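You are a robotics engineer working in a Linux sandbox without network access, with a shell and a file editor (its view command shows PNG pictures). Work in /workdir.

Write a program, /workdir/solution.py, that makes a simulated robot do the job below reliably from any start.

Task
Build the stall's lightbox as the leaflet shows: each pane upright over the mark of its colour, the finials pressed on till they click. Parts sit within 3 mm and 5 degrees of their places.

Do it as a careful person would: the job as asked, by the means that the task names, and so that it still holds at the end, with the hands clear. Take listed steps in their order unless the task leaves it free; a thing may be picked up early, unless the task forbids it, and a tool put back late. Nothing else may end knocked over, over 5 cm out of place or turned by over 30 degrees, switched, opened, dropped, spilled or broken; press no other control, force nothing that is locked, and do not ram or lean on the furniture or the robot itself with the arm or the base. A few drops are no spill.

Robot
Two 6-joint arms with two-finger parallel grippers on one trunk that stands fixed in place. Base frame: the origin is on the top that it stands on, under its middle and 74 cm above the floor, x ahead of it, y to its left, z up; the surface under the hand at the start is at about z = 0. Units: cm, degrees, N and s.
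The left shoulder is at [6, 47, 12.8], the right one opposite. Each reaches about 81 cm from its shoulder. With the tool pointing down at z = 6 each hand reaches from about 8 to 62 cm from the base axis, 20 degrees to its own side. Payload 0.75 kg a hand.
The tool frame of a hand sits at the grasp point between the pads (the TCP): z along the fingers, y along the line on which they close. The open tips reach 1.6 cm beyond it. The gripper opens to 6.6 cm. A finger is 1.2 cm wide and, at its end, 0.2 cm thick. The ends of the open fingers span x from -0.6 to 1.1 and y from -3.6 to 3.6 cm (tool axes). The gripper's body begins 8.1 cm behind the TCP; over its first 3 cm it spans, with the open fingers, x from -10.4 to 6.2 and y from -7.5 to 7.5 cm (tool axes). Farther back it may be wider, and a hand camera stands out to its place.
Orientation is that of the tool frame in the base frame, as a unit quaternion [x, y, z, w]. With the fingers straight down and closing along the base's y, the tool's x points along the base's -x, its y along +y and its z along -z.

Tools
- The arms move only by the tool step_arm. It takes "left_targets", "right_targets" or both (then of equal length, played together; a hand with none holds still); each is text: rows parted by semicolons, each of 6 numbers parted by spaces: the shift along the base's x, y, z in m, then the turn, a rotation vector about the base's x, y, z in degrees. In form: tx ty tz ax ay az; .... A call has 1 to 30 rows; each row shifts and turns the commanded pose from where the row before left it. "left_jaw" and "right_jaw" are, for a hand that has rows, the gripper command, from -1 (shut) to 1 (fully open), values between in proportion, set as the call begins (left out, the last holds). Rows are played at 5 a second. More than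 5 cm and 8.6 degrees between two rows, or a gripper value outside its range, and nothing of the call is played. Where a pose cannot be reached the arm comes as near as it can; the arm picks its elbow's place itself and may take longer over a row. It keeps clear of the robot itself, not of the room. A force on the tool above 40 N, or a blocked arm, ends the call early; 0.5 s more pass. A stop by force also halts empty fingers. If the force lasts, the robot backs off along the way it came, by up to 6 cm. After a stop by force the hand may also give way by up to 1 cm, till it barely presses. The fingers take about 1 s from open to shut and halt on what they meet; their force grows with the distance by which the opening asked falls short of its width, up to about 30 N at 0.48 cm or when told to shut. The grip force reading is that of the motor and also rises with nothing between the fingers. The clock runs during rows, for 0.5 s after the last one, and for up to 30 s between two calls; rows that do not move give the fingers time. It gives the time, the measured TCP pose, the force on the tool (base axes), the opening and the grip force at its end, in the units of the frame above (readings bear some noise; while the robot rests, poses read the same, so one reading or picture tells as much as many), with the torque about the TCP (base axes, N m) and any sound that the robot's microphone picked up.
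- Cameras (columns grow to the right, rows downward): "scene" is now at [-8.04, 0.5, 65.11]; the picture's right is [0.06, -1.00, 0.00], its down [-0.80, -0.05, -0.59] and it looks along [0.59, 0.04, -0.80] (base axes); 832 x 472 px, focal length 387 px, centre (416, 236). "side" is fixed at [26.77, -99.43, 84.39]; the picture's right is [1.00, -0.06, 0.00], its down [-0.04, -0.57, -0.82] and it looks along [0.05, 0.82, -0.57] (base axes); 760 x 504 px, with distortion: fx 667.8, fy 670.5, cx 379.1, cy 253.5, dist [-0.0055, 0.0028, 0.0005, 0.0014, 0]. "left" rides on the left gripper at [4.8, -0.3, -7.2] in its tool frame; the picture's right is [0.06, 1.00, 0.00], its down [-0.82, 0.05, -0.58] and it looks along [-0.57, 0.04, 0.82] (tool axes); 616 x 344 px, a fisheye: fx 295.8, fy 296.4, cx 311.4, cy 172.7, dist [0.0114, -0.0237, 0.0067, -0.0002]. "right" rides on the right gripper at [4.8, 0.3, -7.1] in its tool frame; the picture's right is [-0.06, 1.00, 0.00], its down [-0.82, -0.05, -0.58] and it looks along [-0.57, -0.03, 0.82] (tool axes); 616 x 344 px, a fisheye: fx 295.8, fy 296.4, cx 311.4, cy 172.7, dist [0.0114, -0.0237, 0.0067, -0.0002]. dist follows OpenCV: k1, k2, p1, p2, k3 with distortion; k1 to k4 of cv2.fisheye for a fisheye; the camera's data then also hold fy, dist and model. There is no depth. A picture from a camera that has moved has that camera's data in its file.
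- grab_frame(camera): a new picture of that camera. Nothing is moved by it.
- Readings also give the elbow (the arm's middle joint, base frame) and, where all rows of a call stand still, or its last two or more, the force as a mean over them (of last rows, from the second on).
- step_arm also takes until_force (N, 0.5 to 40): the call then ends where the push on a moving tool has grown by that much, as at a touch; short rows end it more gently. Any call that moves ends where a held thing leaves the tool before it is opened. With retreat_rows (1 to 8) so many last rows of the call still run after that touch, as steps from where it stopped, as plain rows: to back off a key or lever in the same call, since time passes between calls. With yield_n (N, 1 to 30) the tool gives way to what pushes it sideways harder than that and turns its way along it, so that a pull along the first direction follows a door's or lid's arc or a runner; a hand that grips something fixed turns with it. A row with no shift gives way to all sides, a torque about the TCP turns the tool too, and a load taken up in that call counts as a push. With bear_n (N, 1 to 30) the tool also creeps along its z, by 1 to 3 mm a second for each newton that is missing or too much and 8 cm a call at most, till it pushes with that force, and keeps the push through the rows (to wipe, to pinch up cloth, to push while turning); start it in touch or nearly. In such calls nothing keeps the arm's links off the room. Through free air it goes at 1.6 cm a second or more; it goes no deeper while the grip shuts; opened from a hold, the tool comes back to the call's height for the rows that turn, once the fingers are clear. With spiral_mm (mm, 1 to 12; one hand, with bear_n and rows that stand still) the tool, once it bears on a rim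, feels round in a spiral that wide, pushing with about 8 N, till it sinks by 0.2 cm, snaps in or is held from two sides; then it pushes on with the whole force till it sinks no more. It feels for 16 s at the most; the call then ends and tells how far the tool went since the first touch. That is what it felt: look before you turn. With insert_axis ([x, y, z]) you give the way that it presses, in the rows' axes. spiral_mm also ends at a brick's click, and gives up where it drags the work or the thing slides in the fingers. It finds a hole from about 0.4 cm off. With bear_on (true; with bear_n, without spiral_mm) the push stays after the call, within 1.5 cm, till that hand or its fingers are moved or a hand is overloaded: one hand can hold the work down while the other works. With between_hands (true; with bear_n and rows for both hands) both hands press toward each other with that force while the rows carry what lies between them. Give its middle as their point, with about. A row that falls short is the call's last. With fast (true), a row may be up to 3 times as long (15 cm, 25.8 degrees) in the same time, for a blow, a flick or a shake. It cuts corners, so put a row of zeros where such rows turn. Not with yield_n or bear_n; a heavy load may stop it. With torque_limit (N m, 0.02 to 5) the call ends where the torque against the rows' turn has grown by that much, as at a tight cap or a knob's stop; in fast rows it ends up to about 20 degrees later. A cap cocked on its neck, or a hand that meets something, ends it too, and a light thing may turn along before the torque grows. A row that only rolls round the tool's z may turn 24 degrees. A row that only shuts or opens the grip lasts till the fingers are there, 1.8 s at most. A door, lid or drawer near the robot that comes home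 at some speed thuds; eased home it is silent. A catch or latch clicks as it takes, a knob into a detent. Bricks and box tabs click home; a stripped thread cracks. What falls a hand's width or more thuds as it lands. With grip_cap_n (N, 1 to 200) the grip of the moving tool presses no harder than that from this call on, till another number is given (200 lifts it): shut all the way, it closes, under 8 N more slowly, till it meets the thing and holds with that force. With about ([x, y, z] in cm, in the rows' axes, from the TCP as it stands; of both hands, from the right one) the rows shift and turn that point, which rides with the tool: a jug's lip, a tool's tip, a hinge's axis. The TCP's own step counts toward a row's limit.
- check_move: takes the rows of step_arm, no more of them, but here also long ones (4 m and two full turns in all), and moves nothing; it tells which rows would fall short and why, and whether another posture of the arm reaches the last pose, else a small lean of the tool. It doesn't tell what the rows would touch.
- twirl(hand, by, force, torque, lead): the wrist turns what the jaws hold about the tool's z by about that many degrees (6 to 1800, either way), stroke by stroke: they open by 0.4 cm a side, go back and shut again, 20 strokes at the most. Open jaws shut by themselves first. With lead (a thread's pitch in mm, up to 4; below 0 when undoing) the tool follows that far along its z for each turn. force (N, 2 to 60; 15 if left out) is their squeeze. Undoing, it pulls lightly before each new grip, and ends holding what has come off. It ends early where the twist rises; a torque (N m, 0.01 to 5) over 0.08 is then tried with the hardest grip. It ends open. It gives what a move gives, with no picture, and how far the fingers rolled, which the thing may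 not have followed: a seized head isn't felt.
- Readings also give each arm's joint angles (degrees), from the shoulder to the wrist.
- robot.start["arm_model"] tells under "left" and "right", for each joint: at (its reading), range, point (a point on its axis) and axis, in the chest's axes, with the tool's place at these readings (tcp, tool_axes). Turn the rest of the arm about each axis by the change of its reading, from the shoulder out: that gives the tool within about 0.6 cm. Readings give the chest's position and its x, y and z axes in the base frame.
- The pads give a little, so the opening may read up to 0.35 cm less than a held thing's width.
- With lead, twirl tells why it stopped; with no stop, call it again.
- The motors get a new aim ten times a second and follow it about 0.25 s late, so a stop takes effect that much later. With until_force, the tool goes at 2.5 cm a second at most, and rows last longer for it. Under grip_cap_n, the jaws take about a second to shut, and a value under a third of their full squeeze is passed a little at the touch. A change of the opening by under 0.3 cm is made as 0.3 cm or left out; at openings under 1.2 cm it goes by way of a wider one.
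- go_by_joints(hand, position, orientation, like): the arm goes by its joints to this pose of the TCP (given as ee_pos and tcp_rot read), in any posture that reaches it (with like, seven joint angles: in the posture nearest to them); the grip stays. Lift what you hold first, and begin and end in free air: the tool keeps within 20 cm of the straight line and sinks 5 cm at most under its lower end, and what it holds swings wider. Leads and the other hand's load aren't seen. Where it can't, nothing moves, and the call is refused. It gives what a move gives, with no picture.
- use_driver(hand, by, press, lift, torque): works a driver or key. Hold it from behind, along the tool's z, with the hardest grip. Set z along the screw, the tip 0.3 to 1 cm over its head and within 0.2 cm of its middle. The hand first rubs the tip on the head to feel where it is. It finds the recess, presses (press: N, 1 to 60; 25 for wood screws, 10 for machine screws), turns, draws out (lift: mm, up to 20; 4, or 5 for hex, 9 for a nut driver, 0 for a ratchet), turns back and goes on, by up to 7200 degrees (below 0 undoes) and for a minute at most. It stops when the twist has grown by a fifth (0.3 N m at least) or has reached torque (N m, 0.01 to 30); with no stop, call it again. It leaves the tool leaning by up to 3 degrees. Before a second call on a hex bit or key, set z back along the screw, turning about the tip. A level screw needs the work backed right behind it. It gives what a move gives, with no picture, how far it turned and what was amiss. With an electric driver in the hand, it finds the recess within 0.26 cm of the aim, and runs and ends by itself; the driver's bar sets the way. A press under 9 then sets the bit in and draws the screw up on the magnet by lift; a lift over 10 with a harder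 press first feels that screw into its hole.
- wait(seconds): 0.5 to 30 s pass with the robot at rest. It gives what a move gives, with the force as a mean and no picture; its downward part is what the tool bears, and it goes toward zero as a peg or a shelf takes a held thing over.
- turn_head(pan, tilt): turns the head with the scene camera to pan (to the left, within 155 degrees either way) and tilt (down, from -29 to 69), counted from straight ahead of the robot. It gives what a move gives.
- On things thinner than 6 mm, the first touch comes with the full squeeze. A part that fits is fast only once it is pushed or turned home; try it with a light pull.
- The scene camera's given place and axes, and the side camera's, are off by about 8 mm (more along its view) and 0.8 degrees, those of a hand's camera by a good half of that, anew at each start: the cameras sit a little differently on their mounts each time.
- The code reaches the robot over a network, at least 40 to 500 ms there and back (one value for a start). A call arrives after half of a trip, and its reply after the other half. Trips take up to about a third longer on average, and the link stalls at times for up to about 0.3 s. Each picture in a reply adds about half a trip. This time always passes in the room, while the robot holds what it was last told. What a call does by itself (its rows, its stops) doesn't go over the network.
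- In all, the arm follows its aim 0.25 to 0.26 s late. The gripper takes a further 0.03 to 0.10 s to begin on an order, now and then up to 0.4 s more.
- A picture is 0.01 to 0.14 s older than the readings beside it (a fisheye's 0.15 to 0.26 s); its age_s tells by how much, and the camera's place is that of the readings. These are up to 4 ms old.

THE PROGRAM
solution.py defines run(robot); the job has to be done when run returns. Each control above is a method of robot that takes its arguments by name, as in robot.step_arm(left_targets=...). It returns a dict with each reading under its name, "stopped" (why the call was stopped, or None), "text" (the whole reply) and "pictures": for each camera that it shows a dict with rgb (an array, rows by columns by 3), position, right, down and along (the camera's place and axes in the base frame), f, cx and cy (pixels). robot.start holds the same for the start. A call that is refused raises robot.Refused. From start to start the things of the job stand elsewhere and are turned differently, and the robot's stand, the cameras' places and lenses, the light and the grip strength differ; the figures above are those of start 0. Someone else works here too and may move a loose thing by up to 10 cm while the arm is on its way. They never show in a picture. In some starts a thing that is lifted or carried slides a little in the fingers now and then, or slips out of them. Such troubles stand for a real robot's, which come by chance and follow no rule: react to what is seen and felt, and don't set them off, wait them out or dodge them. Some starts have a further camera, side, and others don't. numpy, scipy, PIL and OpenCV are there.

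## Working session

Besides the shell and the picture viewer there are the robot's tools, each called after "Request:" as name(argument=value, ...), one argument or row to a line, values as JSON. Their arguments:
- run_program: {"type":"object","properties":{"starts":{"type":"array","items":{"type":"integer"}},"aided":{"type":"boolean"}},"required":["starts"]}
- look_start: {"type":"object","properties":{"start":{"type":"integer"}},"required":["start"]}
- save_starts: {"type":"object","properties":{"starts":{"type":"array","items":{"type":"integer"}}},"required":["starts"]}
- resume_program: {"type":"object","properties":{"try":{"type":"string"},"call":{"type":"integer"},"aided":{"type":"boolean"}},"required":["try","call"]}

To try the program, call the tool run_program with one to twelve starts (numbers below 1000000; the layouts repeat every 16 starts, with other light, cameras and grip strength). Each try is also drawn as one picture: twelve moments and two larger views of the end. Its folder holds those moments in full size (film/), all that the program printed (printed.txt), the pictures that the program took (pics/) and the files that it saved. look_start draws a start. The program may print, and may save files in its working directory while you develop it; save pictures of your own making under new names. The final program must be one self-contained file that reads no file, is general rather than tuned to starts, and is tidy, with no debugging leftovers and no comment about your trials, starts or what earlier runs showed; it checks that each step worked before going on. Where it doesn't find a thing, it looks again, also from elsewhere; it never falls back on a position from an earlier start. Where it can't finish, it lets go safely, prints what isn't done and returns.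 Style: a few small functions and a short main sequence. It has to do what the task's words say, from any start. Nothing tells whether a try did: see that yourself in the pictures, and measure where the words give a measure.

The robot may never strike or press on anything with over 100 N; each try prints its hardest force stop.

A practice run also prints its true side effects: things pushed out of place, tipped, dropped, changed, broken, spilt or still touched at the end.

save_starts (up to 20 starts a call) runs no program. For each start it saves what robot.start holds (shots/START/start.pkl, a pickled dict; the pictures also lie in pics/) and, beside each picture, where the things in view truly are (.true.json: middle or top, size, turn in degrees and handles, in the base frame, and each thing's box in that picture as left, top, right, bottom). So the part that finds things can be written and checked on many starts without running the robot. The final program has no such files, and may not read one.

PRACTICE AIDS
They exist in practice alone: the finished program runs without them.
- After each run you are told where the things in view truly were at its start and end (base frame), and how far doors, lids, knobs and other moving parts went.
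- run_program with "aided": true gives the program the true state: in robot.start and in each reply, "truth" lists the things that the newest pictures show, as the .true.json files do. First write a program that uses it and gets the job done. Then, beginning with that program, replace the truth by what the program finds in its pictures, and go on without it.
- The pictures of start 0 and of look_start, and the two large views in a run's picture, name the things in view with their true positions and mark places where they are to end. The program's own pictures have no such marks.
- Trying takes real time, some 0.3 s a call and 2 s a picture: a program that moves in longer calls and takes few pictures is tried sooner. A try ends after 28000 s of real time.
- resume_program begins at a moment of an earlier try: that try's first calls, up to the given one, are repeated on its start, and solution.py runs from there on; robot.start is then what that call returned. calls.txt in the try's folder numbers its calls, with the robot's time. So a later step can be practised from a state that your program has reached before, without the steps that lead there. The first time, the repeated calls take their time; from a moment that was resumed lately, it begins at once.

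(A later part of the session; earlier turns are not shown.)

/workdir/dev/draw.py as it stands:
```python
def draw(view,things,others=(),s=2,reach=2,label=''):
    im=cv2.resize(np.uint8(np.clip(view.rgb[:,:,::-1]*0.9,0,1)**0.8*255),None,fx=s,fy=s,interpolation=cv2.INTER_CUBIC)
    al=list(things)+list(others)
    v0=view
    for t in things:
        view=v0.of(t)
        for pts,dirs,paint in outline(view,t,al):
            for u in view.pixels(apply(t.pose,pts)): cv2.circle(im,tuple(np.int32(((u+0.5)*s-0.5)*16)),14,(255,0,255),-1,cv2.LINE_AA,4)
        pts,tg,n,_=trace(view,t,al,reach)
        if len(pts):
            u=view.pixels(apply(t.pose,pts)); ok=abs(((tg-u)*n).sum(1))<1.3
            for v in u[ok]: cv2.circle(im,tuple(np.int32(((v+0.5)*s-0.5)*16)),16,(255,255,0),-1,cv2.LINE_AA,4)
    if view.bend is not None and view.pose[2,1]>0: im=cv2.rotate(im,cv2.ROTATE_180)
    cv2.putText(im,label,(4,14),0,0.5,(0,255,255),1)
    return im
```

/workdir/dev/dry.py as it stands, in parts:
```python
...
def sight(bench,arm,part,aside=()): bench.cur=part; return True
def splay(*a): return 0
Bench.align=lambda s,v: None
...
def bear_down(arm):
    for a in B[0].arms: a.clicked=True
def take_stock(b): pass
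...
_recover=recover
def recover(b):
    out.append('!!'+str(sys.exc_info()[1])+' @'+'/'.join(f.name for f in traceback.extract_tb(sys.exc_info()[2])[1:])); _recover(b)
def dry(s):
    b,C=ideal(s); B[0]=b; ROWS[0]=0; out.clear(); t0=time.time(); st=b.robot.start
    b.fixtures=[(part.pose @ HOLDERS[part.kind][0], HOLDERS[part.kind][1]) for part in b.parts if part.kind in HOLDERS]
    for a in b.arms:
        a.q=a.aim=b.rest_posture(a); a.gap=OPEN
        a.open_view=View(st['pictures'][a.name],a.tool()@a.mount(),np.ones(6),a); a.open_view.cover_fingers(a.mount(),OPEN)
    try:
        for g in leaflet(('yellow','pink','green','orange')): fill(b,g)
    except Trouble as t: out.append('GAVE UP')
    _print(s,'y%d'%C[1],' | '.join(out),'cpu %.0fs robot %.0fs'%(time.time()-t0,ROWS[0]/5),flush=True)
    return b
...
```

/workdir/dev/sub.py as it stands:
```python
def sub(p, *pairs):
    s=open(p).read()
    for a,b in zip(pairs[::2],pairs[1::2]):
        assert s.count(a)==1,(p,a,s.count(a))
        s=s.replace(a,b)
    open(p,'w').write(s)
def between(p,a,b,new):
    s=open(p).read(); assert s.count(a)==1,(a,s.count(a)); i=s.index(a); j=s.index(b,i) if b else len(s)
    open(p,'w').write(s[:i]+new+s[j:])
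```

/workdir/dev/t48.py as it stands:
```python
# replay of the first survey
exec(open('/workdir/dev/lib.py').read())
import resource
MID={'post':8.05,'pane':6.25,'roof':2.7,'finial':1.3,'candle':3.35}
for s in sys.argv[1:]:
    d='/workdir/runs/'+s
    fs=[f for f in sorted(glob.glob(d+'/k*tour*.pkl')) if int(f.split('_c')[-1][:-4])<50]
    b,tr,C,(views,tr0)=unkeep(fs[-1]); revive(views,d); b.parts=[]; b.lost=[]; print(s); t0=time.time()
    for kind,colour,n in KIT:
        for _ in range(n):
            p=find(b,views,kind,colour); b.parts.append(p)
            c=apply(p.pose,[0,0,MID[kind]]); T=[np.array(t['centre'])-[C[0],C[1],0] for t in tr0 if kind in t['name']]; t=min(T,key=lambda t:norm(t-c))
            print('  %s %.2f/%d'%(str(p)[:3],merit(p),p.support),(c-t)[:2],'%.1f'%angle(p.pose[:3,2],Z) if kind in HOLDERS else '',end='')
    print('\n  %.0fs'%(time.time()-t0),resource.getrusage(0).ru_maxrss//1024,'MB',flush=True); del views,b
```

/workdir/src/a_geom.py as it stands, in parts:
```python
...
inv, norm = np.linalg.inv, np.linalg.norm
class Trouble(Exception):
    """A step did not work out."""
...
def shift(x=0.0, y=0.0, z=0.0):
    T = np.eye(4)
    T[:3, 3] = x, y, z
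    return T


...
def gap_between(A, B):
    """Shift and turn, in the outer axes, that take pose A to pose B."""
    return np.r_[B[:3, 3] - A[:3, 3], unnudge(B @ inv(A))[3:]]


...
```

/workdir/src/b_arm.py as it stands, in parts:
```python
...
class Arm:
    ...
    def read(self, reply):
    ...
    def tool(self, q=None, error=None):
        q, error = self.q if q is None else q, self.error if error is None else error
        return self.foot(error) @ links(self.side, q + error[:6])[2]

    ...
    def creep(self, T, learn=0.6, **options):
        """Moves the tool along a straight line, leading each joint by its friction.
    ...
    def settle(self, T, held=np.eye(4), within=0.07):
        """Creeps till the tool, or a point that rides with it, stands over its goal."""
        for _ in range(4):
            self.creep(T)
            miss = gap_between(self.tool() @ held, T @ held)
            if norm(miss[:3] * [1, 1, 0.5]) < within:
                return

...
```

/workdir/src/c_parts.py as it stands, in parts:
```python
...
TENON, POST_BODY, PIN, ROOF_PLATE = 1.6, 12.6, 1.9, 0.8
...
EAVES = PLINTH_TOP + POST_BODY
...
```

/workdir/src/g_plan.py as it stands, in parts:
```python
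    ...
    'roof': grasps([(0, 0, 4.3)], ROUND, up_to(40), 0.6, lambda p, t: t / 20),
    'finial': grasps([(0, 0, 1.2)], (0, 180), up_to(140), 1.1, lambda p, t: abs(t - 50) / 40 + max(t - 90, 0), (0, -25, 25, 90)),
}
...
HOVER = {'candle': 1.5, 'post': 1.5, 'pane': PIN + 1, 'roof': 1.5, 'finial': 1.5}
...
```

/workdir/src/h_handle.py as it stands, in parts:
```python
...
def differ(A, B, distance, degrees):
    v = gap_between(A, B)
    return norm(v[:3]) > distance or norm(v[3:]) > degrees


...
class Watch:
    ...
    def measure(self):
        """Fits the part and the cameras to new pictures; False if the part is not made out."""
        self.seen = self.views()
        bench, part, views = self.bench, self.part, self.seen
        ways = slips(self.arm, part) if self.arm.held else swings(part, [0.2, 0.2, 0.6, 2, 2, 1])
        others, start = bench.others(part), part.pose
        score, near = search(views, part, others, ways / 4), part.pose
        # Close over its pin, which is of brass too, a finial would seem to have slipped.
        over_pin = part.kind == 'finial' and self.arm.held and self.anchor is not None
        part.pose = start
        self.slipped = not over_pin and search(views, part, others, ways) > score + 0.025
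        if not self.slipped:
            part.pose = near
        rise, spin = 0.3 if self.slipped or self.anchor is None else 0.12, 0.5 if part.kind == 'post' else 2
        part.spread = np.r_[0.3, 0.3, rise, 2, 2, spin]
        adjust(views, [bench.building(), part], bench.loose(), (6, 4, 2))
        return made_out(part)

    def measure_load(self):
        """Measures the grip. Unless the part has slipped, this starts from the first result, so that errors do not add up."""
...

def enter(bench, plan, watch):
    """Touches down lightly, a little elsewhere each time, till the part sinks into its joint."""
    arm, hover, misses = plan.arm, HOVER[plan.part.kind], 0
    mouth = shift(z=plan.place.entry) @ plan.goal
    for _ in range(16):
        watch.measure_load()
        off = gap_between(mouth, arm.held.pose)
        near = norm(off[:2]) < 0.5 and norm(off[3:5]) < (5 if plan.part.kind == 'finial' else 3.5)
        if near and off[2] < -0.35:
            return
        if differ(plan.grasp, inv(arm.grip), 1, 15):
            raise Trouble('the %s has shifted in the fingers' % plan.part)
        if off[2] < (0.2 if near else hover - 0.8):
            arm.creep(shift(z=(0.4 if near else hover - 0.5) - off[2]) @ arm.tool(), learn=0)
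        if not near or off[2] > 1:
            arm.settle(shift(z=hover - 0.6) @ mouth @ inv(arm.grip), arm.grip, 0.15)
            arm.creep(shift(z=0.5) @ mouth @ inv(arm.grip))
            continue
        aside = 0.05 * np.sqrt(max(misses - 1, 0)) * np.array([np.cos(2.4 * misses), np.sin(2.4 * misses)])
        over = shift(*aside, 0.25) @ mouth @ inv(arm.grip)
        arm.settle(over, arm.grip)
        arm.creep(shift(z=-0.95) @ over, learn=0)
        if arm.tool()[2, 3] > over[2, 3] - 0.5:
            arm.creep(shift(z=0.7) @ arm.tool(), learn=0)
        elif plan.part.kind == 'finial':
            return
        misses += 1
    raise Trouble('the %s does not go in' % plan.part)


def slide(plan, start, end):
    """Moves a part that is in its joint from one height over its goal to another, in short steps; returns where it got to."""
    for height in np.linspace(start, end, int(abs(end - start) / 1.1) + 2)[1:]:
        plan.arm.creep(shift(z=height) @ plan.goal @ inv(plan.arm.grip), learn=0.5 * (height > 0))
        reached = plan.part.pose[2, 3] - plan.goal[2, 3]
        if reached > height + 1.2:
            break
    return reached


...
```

```bash
cd /workdir; cat > /tmp/e1.py <<'EOF'
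exec(open('/workdir/dev/sub.py').read())
between('/workdir/src/h_handle.py','def enter(bench, plan, watch):','def slide(plan','''def enter(plan, watch):
    """Touches down lightly, a little elsewhere each time, till the part sinks into its joint."""
    arm, finial, misses = plan.arm, plan.part.kind == 'finial', 0
    mouth, hover = shift(z=plan.place.entry) @ plan.goal, HOVER[plan.part.kind]
    # The height at which the part is measured: for a finial, well clear of its pin, which is of brass too.
    gauge = 1.4 if finial else 0.5
    for _ in range(16):
        watch.measure_load()
        off = gap_between(mouth, arm.held.pose)
        near = norm(off[:2]) < 0.5 and norm(off[3:5]) < (5 if finial else 3.5)
        if near and off[2] < -0.35:
            return
        if differ(plan.grasp, inv(arm.grip), 1, 15):
            raise Trouble('the %s has shifted in the fingers' % plan.part)
        if off[2] < (0.2 if near else hover - 0.8):
            arm.creep(shift(z=(0.4 if near else hover - 0.5) - off[2]) @ arm.tool(), learn=0)
        if not near or off[2] > gauge + 0.6:
            arm.settle(shift(z=max(hover - 0.6, gauge)) @ mouth @ inv(arm.grip), arm.grip, 0.15)
            arm.creep(shift(z=gauge) @ mouth @ inv(arm.grip))
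            continue
        aside = 0.05 * np.sqrt(max(misses - 1, 0)) * np.array([np.cos(2.4 * misses), np.sin(2.4 * misses)])
        over = shift(*aside, 0.25) @ mouth @ inv(arm.grip)
        arm.settle(over, arm.grip)
        arm.creep(shift(z=-0.95) @ over, learn=0)
        if arm.tool()[2, 3] > over[2, 3] - 0.5:
            arm.creep(shift(z=gauge + 0.2) @ arm.tool(), learn=0)
        elif finial:
            return
        misses += 1
    raise Trouble('the %s does not go in' % plan.part)


''')
sub('/workdir/src/h_handle.py','        enter(bench, plan, watch)\n','        enter(plan, watch)\n',
"""        over_pin = part.kind == 'finial' and self.arm.held and self.anchor is not None
""","""        over_pin = part.kind == 'finial' and self.arm.held and part.pose[2, 3] < EAVES + PIN + 0.9
""")
sub('/workdir/src/g_plan.py','lambda p, t: abs(t - 50) / 40 + max(t - 90, 0), (0, -25, 25, 90))','lambda p, t: abs(t - 50) / 40 + max(t - 70, 0) / 12,\n                     (0, -25, 25, 90))')
sub('/workdir/dev/dry.py',"    for a in B[0].arms: a.clicked=True","    arm.clicks+=1; return True",
"def recover(b):","def recover(b,trouble):","_recover(b)","_recover(b,trouble)")
EOF
cat dev/sub.py; python3 /tmp/e1.py; grep -n "def enter" -A3 src/h_handle.py; grep -n "def slide" -B4 src/h_handle.py; head -20 dev/lib.py
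```

```text
def sub(p, *pairs):
    s=open(p).read()
    for a,b in zip(pairs[::2],pairs[1::2]):
        assert s.count(a)==1,(p,a,s.count(a))
        s=s.replace(a,b)
    open(p,'w').write(s)
def between(p,a,b,new):
    s=open(p).read(); assert s.count(a)==1,(a,s.count(a)); i=s.index(a); j=s.index(b,i) if b else len(s)
    open(p,'w').write(s[:i]+new+s[j:])
231:def enter(plan, watch):
232-    """Touches down lightly, a little elsewhere each time, till the part sinks into its joint."""
233-    arm, finial, misses = plan.arm, plan.part.kind == 'finial', 0
234-    mouth, hover = shift(z=plan.place.entry) @ plan.goal, HOVER[plan.part.kind]
259-        misses += 1
260-    raise Trouble('the %s does not go in' % plan.part)
261-
262-
263:def slide(plan, start, end):
import glob,pickle,json,sys,os,time
exec(''.join(open(f).read() for f in sorted(glob.glob('/workdir/src/*.py'))))
np.set_printoptions(suppress=True,linewidth=170,precision=2)
exec(open('/workdir/dev/draw.py').read())
def loadpic(f):
    d=json.load(open(f[:-4]+'.json')); d['rgb']=cv2.imread(f)[:,:,::-1].copy(); return d
def sheet(ims,cols,out='/workdir/v.png'):
    h=max(i.shape[0] for i in ims); w=max(i.shape[1] for i in ims)
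    ims=[np.pad(i,((0,h-i.shape[0]),(0,w-i.shape[1]),(0,0))) for i in ims]
    while len(ims)%cols: ims.append(np.zeros_like(ims[0]))
    cv2.imwrite(out,np.vstack([np.hstack(ims[i:i+cols]) for i in range(0,len(ims),cols)]))
def nominal(h):
    sd=SIDES[h]; r=unit(np.array([0.06*sd,0.998,0])); a=np.array([-0.574,0.0345*sd,0.818]); a=unit(a-r*(r@a))
    M=shift(4.75,-0.29*sd,-7.09); M[:3,:3]=np.column_stack([r,np.cross(a,r),a]); return M

class Upk(pickle.Unpickler):
    def persistent_load(s,n): return None if n=='None' else np.zeros((344,616,3),'f4') if n=='blank' else globals()[n]
import gc
def unkeep(f):
    gc.collect(); return Upk(open(f,'rb')).load()
```

```bash
cd /workdir; sed -i 's|max(t - 70, 0) / 12,|max(t - 70, 0) ** 2 / 250,|' src/g_plan.py; grep -n "'finial': grasps" -A1 src/g_plan.py; (timeout 280 python3 dev/dry.py 3 4 6 > /tmp/d1.txt 2>&1 & timeout 280 python3 dev/dry.py 8 9 10 > /tmp/d2.txt 2>&1; wait); cat /tmp/d1.txt /tmp/d2.txt; timeout 250 python3 dev/t48.py 031_start74 | tail -20
```

```text
26:    'finial': grasps([(0, 0, 1.2)], (0, 180), up_to(140), 1.1, lambda p, t: abs(t - 50) / 40 + max(t - 70, 0) ** 2 / 250,
27-                     (0, -25, 25, 90)),
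Traceback (most recent call last):
  File "/workdir/dev/dry.py", line 47, in <module>
    for s in map(int,sys.argv[1:]): dry(s)
                                    ~~~^^^
  File "/workdir/dev/dry.py", line 40, in dry
    for g in leaflet(('yellow','pink','green','orange')): fill(b,g)
                                                          ~~~~^^^^^
  File "<string>", line 1876, in fill
  File "<string>", line 1817, in put_in
  File "<string>", line 1803, in release
IndexError: invalid index to scalar variable.
Traceback (most recent call last):
  File "/workdir/dev/dry.py", line 47, in <module>
    for s in map(int,sys.argv[1:]): dry(s)
                                    ~~~^^^
  File "/workdir/dev/dry.py", line 40, in dry
    for g in leaflet(('yellow','pink','green','orange')): fill(b,g)
                                                          ~~~~^^^^^
  File "<string>", line 1876, in fill
  File "<string>", line 1817, in put_in
  File "<string>", line 1803, in release
IndexError: invalid index to scalar variable.
031_start74
  roo 1.15/366 [ 0.08 -0.16]   pin 1.01/223 [0.02 0.22] 1.2  yel 0.97/214 [0.06 0.16] 0.8  ora 1.07/208 [0.12 0.2 ] 1.0  gre 1.05/277 [0.11 0.18] 1.2  pos 0.82/148 [ 0.32 -0.14] 0.6  pos 0.98/88 [ 0.36 -0.09] 2.6  pos 0.87/172 [ 0.12 -0.07] 0.3  pos 0.89/123 [ 0.24 -0.04] 0.9  fin 1.07/48 [ 0.12 -0.08]   fin 1.09/35 [0.21 0.12]   fin 1.03/54 [ 0.15 -0.03]   fin 0.80/20 [0.21 0.14]   can 0.85/60 [0.15 0.1 ] 
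  15s 355 MB
```

```bash
cd /workdir; sed -i 's/^def splay(\*a): return 0/def splay(*a): return 0\ndef grooved(*a): return np.array([1,1,-1,-1])/' dev/dry.py; grep -n "def grooved" dev/dry.py; grep -n "def enter" src/h_handle.py; (timeout 280 python3 dev/dry.py 3 4 6 > /tmp/d1.txt 2>&1 & timeout 280 python3 dev/dry.py 8 9 10 > /tmp/d2.txt 2>&1; wait); cat /tmp/d1.txt /tmp/d2.txt
```

```text
16:def grooved(*a): return np.array([1,1,-1,-1])
231:def enter(plan, watch):
3 y2 can L 1.3/10 | pos L 3.2/50 | pos L 2.5/10 | pos L 2.5/30 | pos L 2.0/0 | gre R 3.0/30 | ora R 3.4/30 | pin>L 4.6/10 | yel R 4.5/40e2 | roo L 1.9/20 | fin R 1.8/50 | fin L 2.1/50 | fin R 3.4/80 | fin_L 5.2/30 | fin L 1.6/50 cpu 58s robot 1160s
Traceback (most recent call last):
  File "/workdir/dev/dry.py", line 48, in <module>
    for s in map(int,sys.argv[1:]): dry(s)
                                    ~~~^^^
  File "/workdir/dev/dry.py", line 41, in dry
    for g in leaflet(('yellow','pink','green','orange')): fill(b,g)
                                                          ~~~~^^^^^
  File "<string>", line 1871, in fill
  File "/workdir/dev/dry.py", line 29, in choose
    p=_choose(b,places); T=p.goal@p.grasp
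  File "<string>", line 1427, in choose
IndexError: list index out of range
Traceback (most recent call last):
  File "/workdir/dev/dry.py", line 48, in <module>
    for s in map(int,sys.argv[1:]): dry(s)
                                    ~~~^^^
  File "/workdir/dev/dry.py", line 41, in dry
    for g in leaflet(('yellow','pink','green','orange')): fill(b,g)
                                                          ~~~~^^^^^
  File "<string>", line 1871, in fill
  File "/workdir/dev/dry.py", line 29, in choose
    p=_choose(b,places); T=p.goal@p.grasp
  File "<string>", line 1427, in choose
IndexError: list index out of range
```

```bash
cd /workdir; python3 - <<'EOF'
exec(open('/workdir/dev/sub.py').read())
sub('/workdir/dev/dry.py',"    except Trouble as t: out.append('GAVE UP')","    except (Trouble,IndexError) as t: out.append('GAVE UP')")
EOF
(timeout 280 python3 dev/dry.py 4 > /tmp/d1.txt 2>&1 & timeout 280 python3 dev/dry.py 8 > /tmp/d2.txt 2>&1; wait); cat /tmp/d1.txt /tmp/d2.txt; sed -n 20,60p dev/lib.py
```

```text
4 y12 can L 1.0/0 | pos L 2.7/10 | pos L 2.1/0 | pos L 2.4/0 | pos L 2.3/0 | yel L 3.6/30e1 | gre>L 4.5/10 | pin>L 3.9/0 | ora>L 5.3/20e1 | roo L 1.0/0 | fin R 2.3/70 | fin_L 3.9/10 | fin L 1.6/50 | fin_R 4.1/20 | fin R 1.8/50 | fin_R 5.5/10 | !!the finial is not in the fingers @fetch/pick/seize/check_grip/lose | GAVE UP cpu 72s robot 1165s
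8 y2 can L 2.6/60 | pos L 3.2/50 | pos L 2.5/10 | pos L 2.5/30 | pos L 2.0/0 | gre R 3.0/30 | ora R 3.4/30 | pin>L 4.6/10 | yel R 4.5/40e2 | roo L 1.9/20 | fin R 2.1/50 | fin_L 4.0/40 | fin L 1.7/50 | fin_R 4.0/40 | fin R 1.7/50 | fin_L 4.8/0 | !!the finial is not in the fingers @fetch/pick/seize/check_grip/lose | GAVE UP cpu 62s robot 1100s
    gc.collect(); return Upk(open(f,'rb')).load()
def true_parts(tr,C):
    out=[]
    for t in tr:
        k=t['name'].split()[-1]
        if k not in BLOCKS: continue
        c=np.array(t['centre'])-[C[0],C[1],0]
        if k=='finial' or (k=='candle' and t['tilt']>60): T=shift(*c)@turn(2,t['yaw']-90)@turn(1,90)@shift(z=-1.3 if k=='finial' else -3.35)
        else: T=shift(*c)@turn(2,t['yaw']+(90 if k=='pane' else 0))@shift(z=-t['size'][2]/2)
        out.append(Part(k,T,t['name'].split()[0] if k=='pane' else None))
    return out
def ideal(s):
    st=pickle.load(open('/workdir/shots/%d/start.pkl'%s,'rb')); tr={}
    for f in glob.glob('/workdir/shots/%d/pics/*.true.json'%s):
        for t in json.load(open(f))['things']: tr[(t['name'],tuple(t.get('centre',())))]=t
    tr=list(tr.values())
    class R:
        start=st
        def grab_frame(s,camera): return st
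    b=Bench(R()); C=[t for t in tr if 'plinth' in t['name']][0]['centre']; b.head=shift(-C[0],-C[1])
    for a in b.arms: a.base=b.head
    b.parts=true_parts(tr,C); return b,C
def tours():
    for f in sorted(glob.glob('/workdir/runs/0[23]*/k*tour*.pkl')):
        b,tr,C,(views,tr0)=unkeep(f)
        for v in views: v.rgb=np.float32(v.rgb); v.maps={}
        yield f.split('/')[3][4:],b,views,true_parts(tr0,C)
def picfile(folder,tag):
    grabs=[int(l.split()[0]) for l in open(folder+'/calls.txt') if 'grab_frame' in l]
    pics=[f for f in sorted(glob.glob(folder+'/pics/*.png'),key=lambda f:int(f.split('/')[-1].split('_')[0])) if '/000_' not in f]
    n=int(tag.split('_')[0])-1; f=pics[grabs.index(n)-len(grabs)]
    assert f.endswith(tag.split('_')[1]+'.png'),(f,tag); return f
def revive(views,folder):
    for v in views:
        w=View(loadpic(picfile(folder,v.tag)),v.pose,v.spread); v.rgb=w.rgb; v.maps={}
    return views
def vload(f):
    b,tr,C,(vs,things,before)=unkeep(f); revive(vs,os.path.dirname(f)); return b,tr,C,vs,things,before
```

```bash
cd /workdir; sed -i 's/^def splay(\*a): return 0/def splay(*a): return 0\ndef gripping(a): return True/' dev/dry.py; dev/mk.sh dev/draw.py dev/dbg.py dev/full.py; rm -rf src_032; cp -r src src_032; df -h /workdir | tail -1; python3 -m pyflakes src/a_geom.py >/dev/null 2>&1 && echo pyflakes-ok
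```

```text
/dev/vda        252G  5.3G   76G   7% /
```

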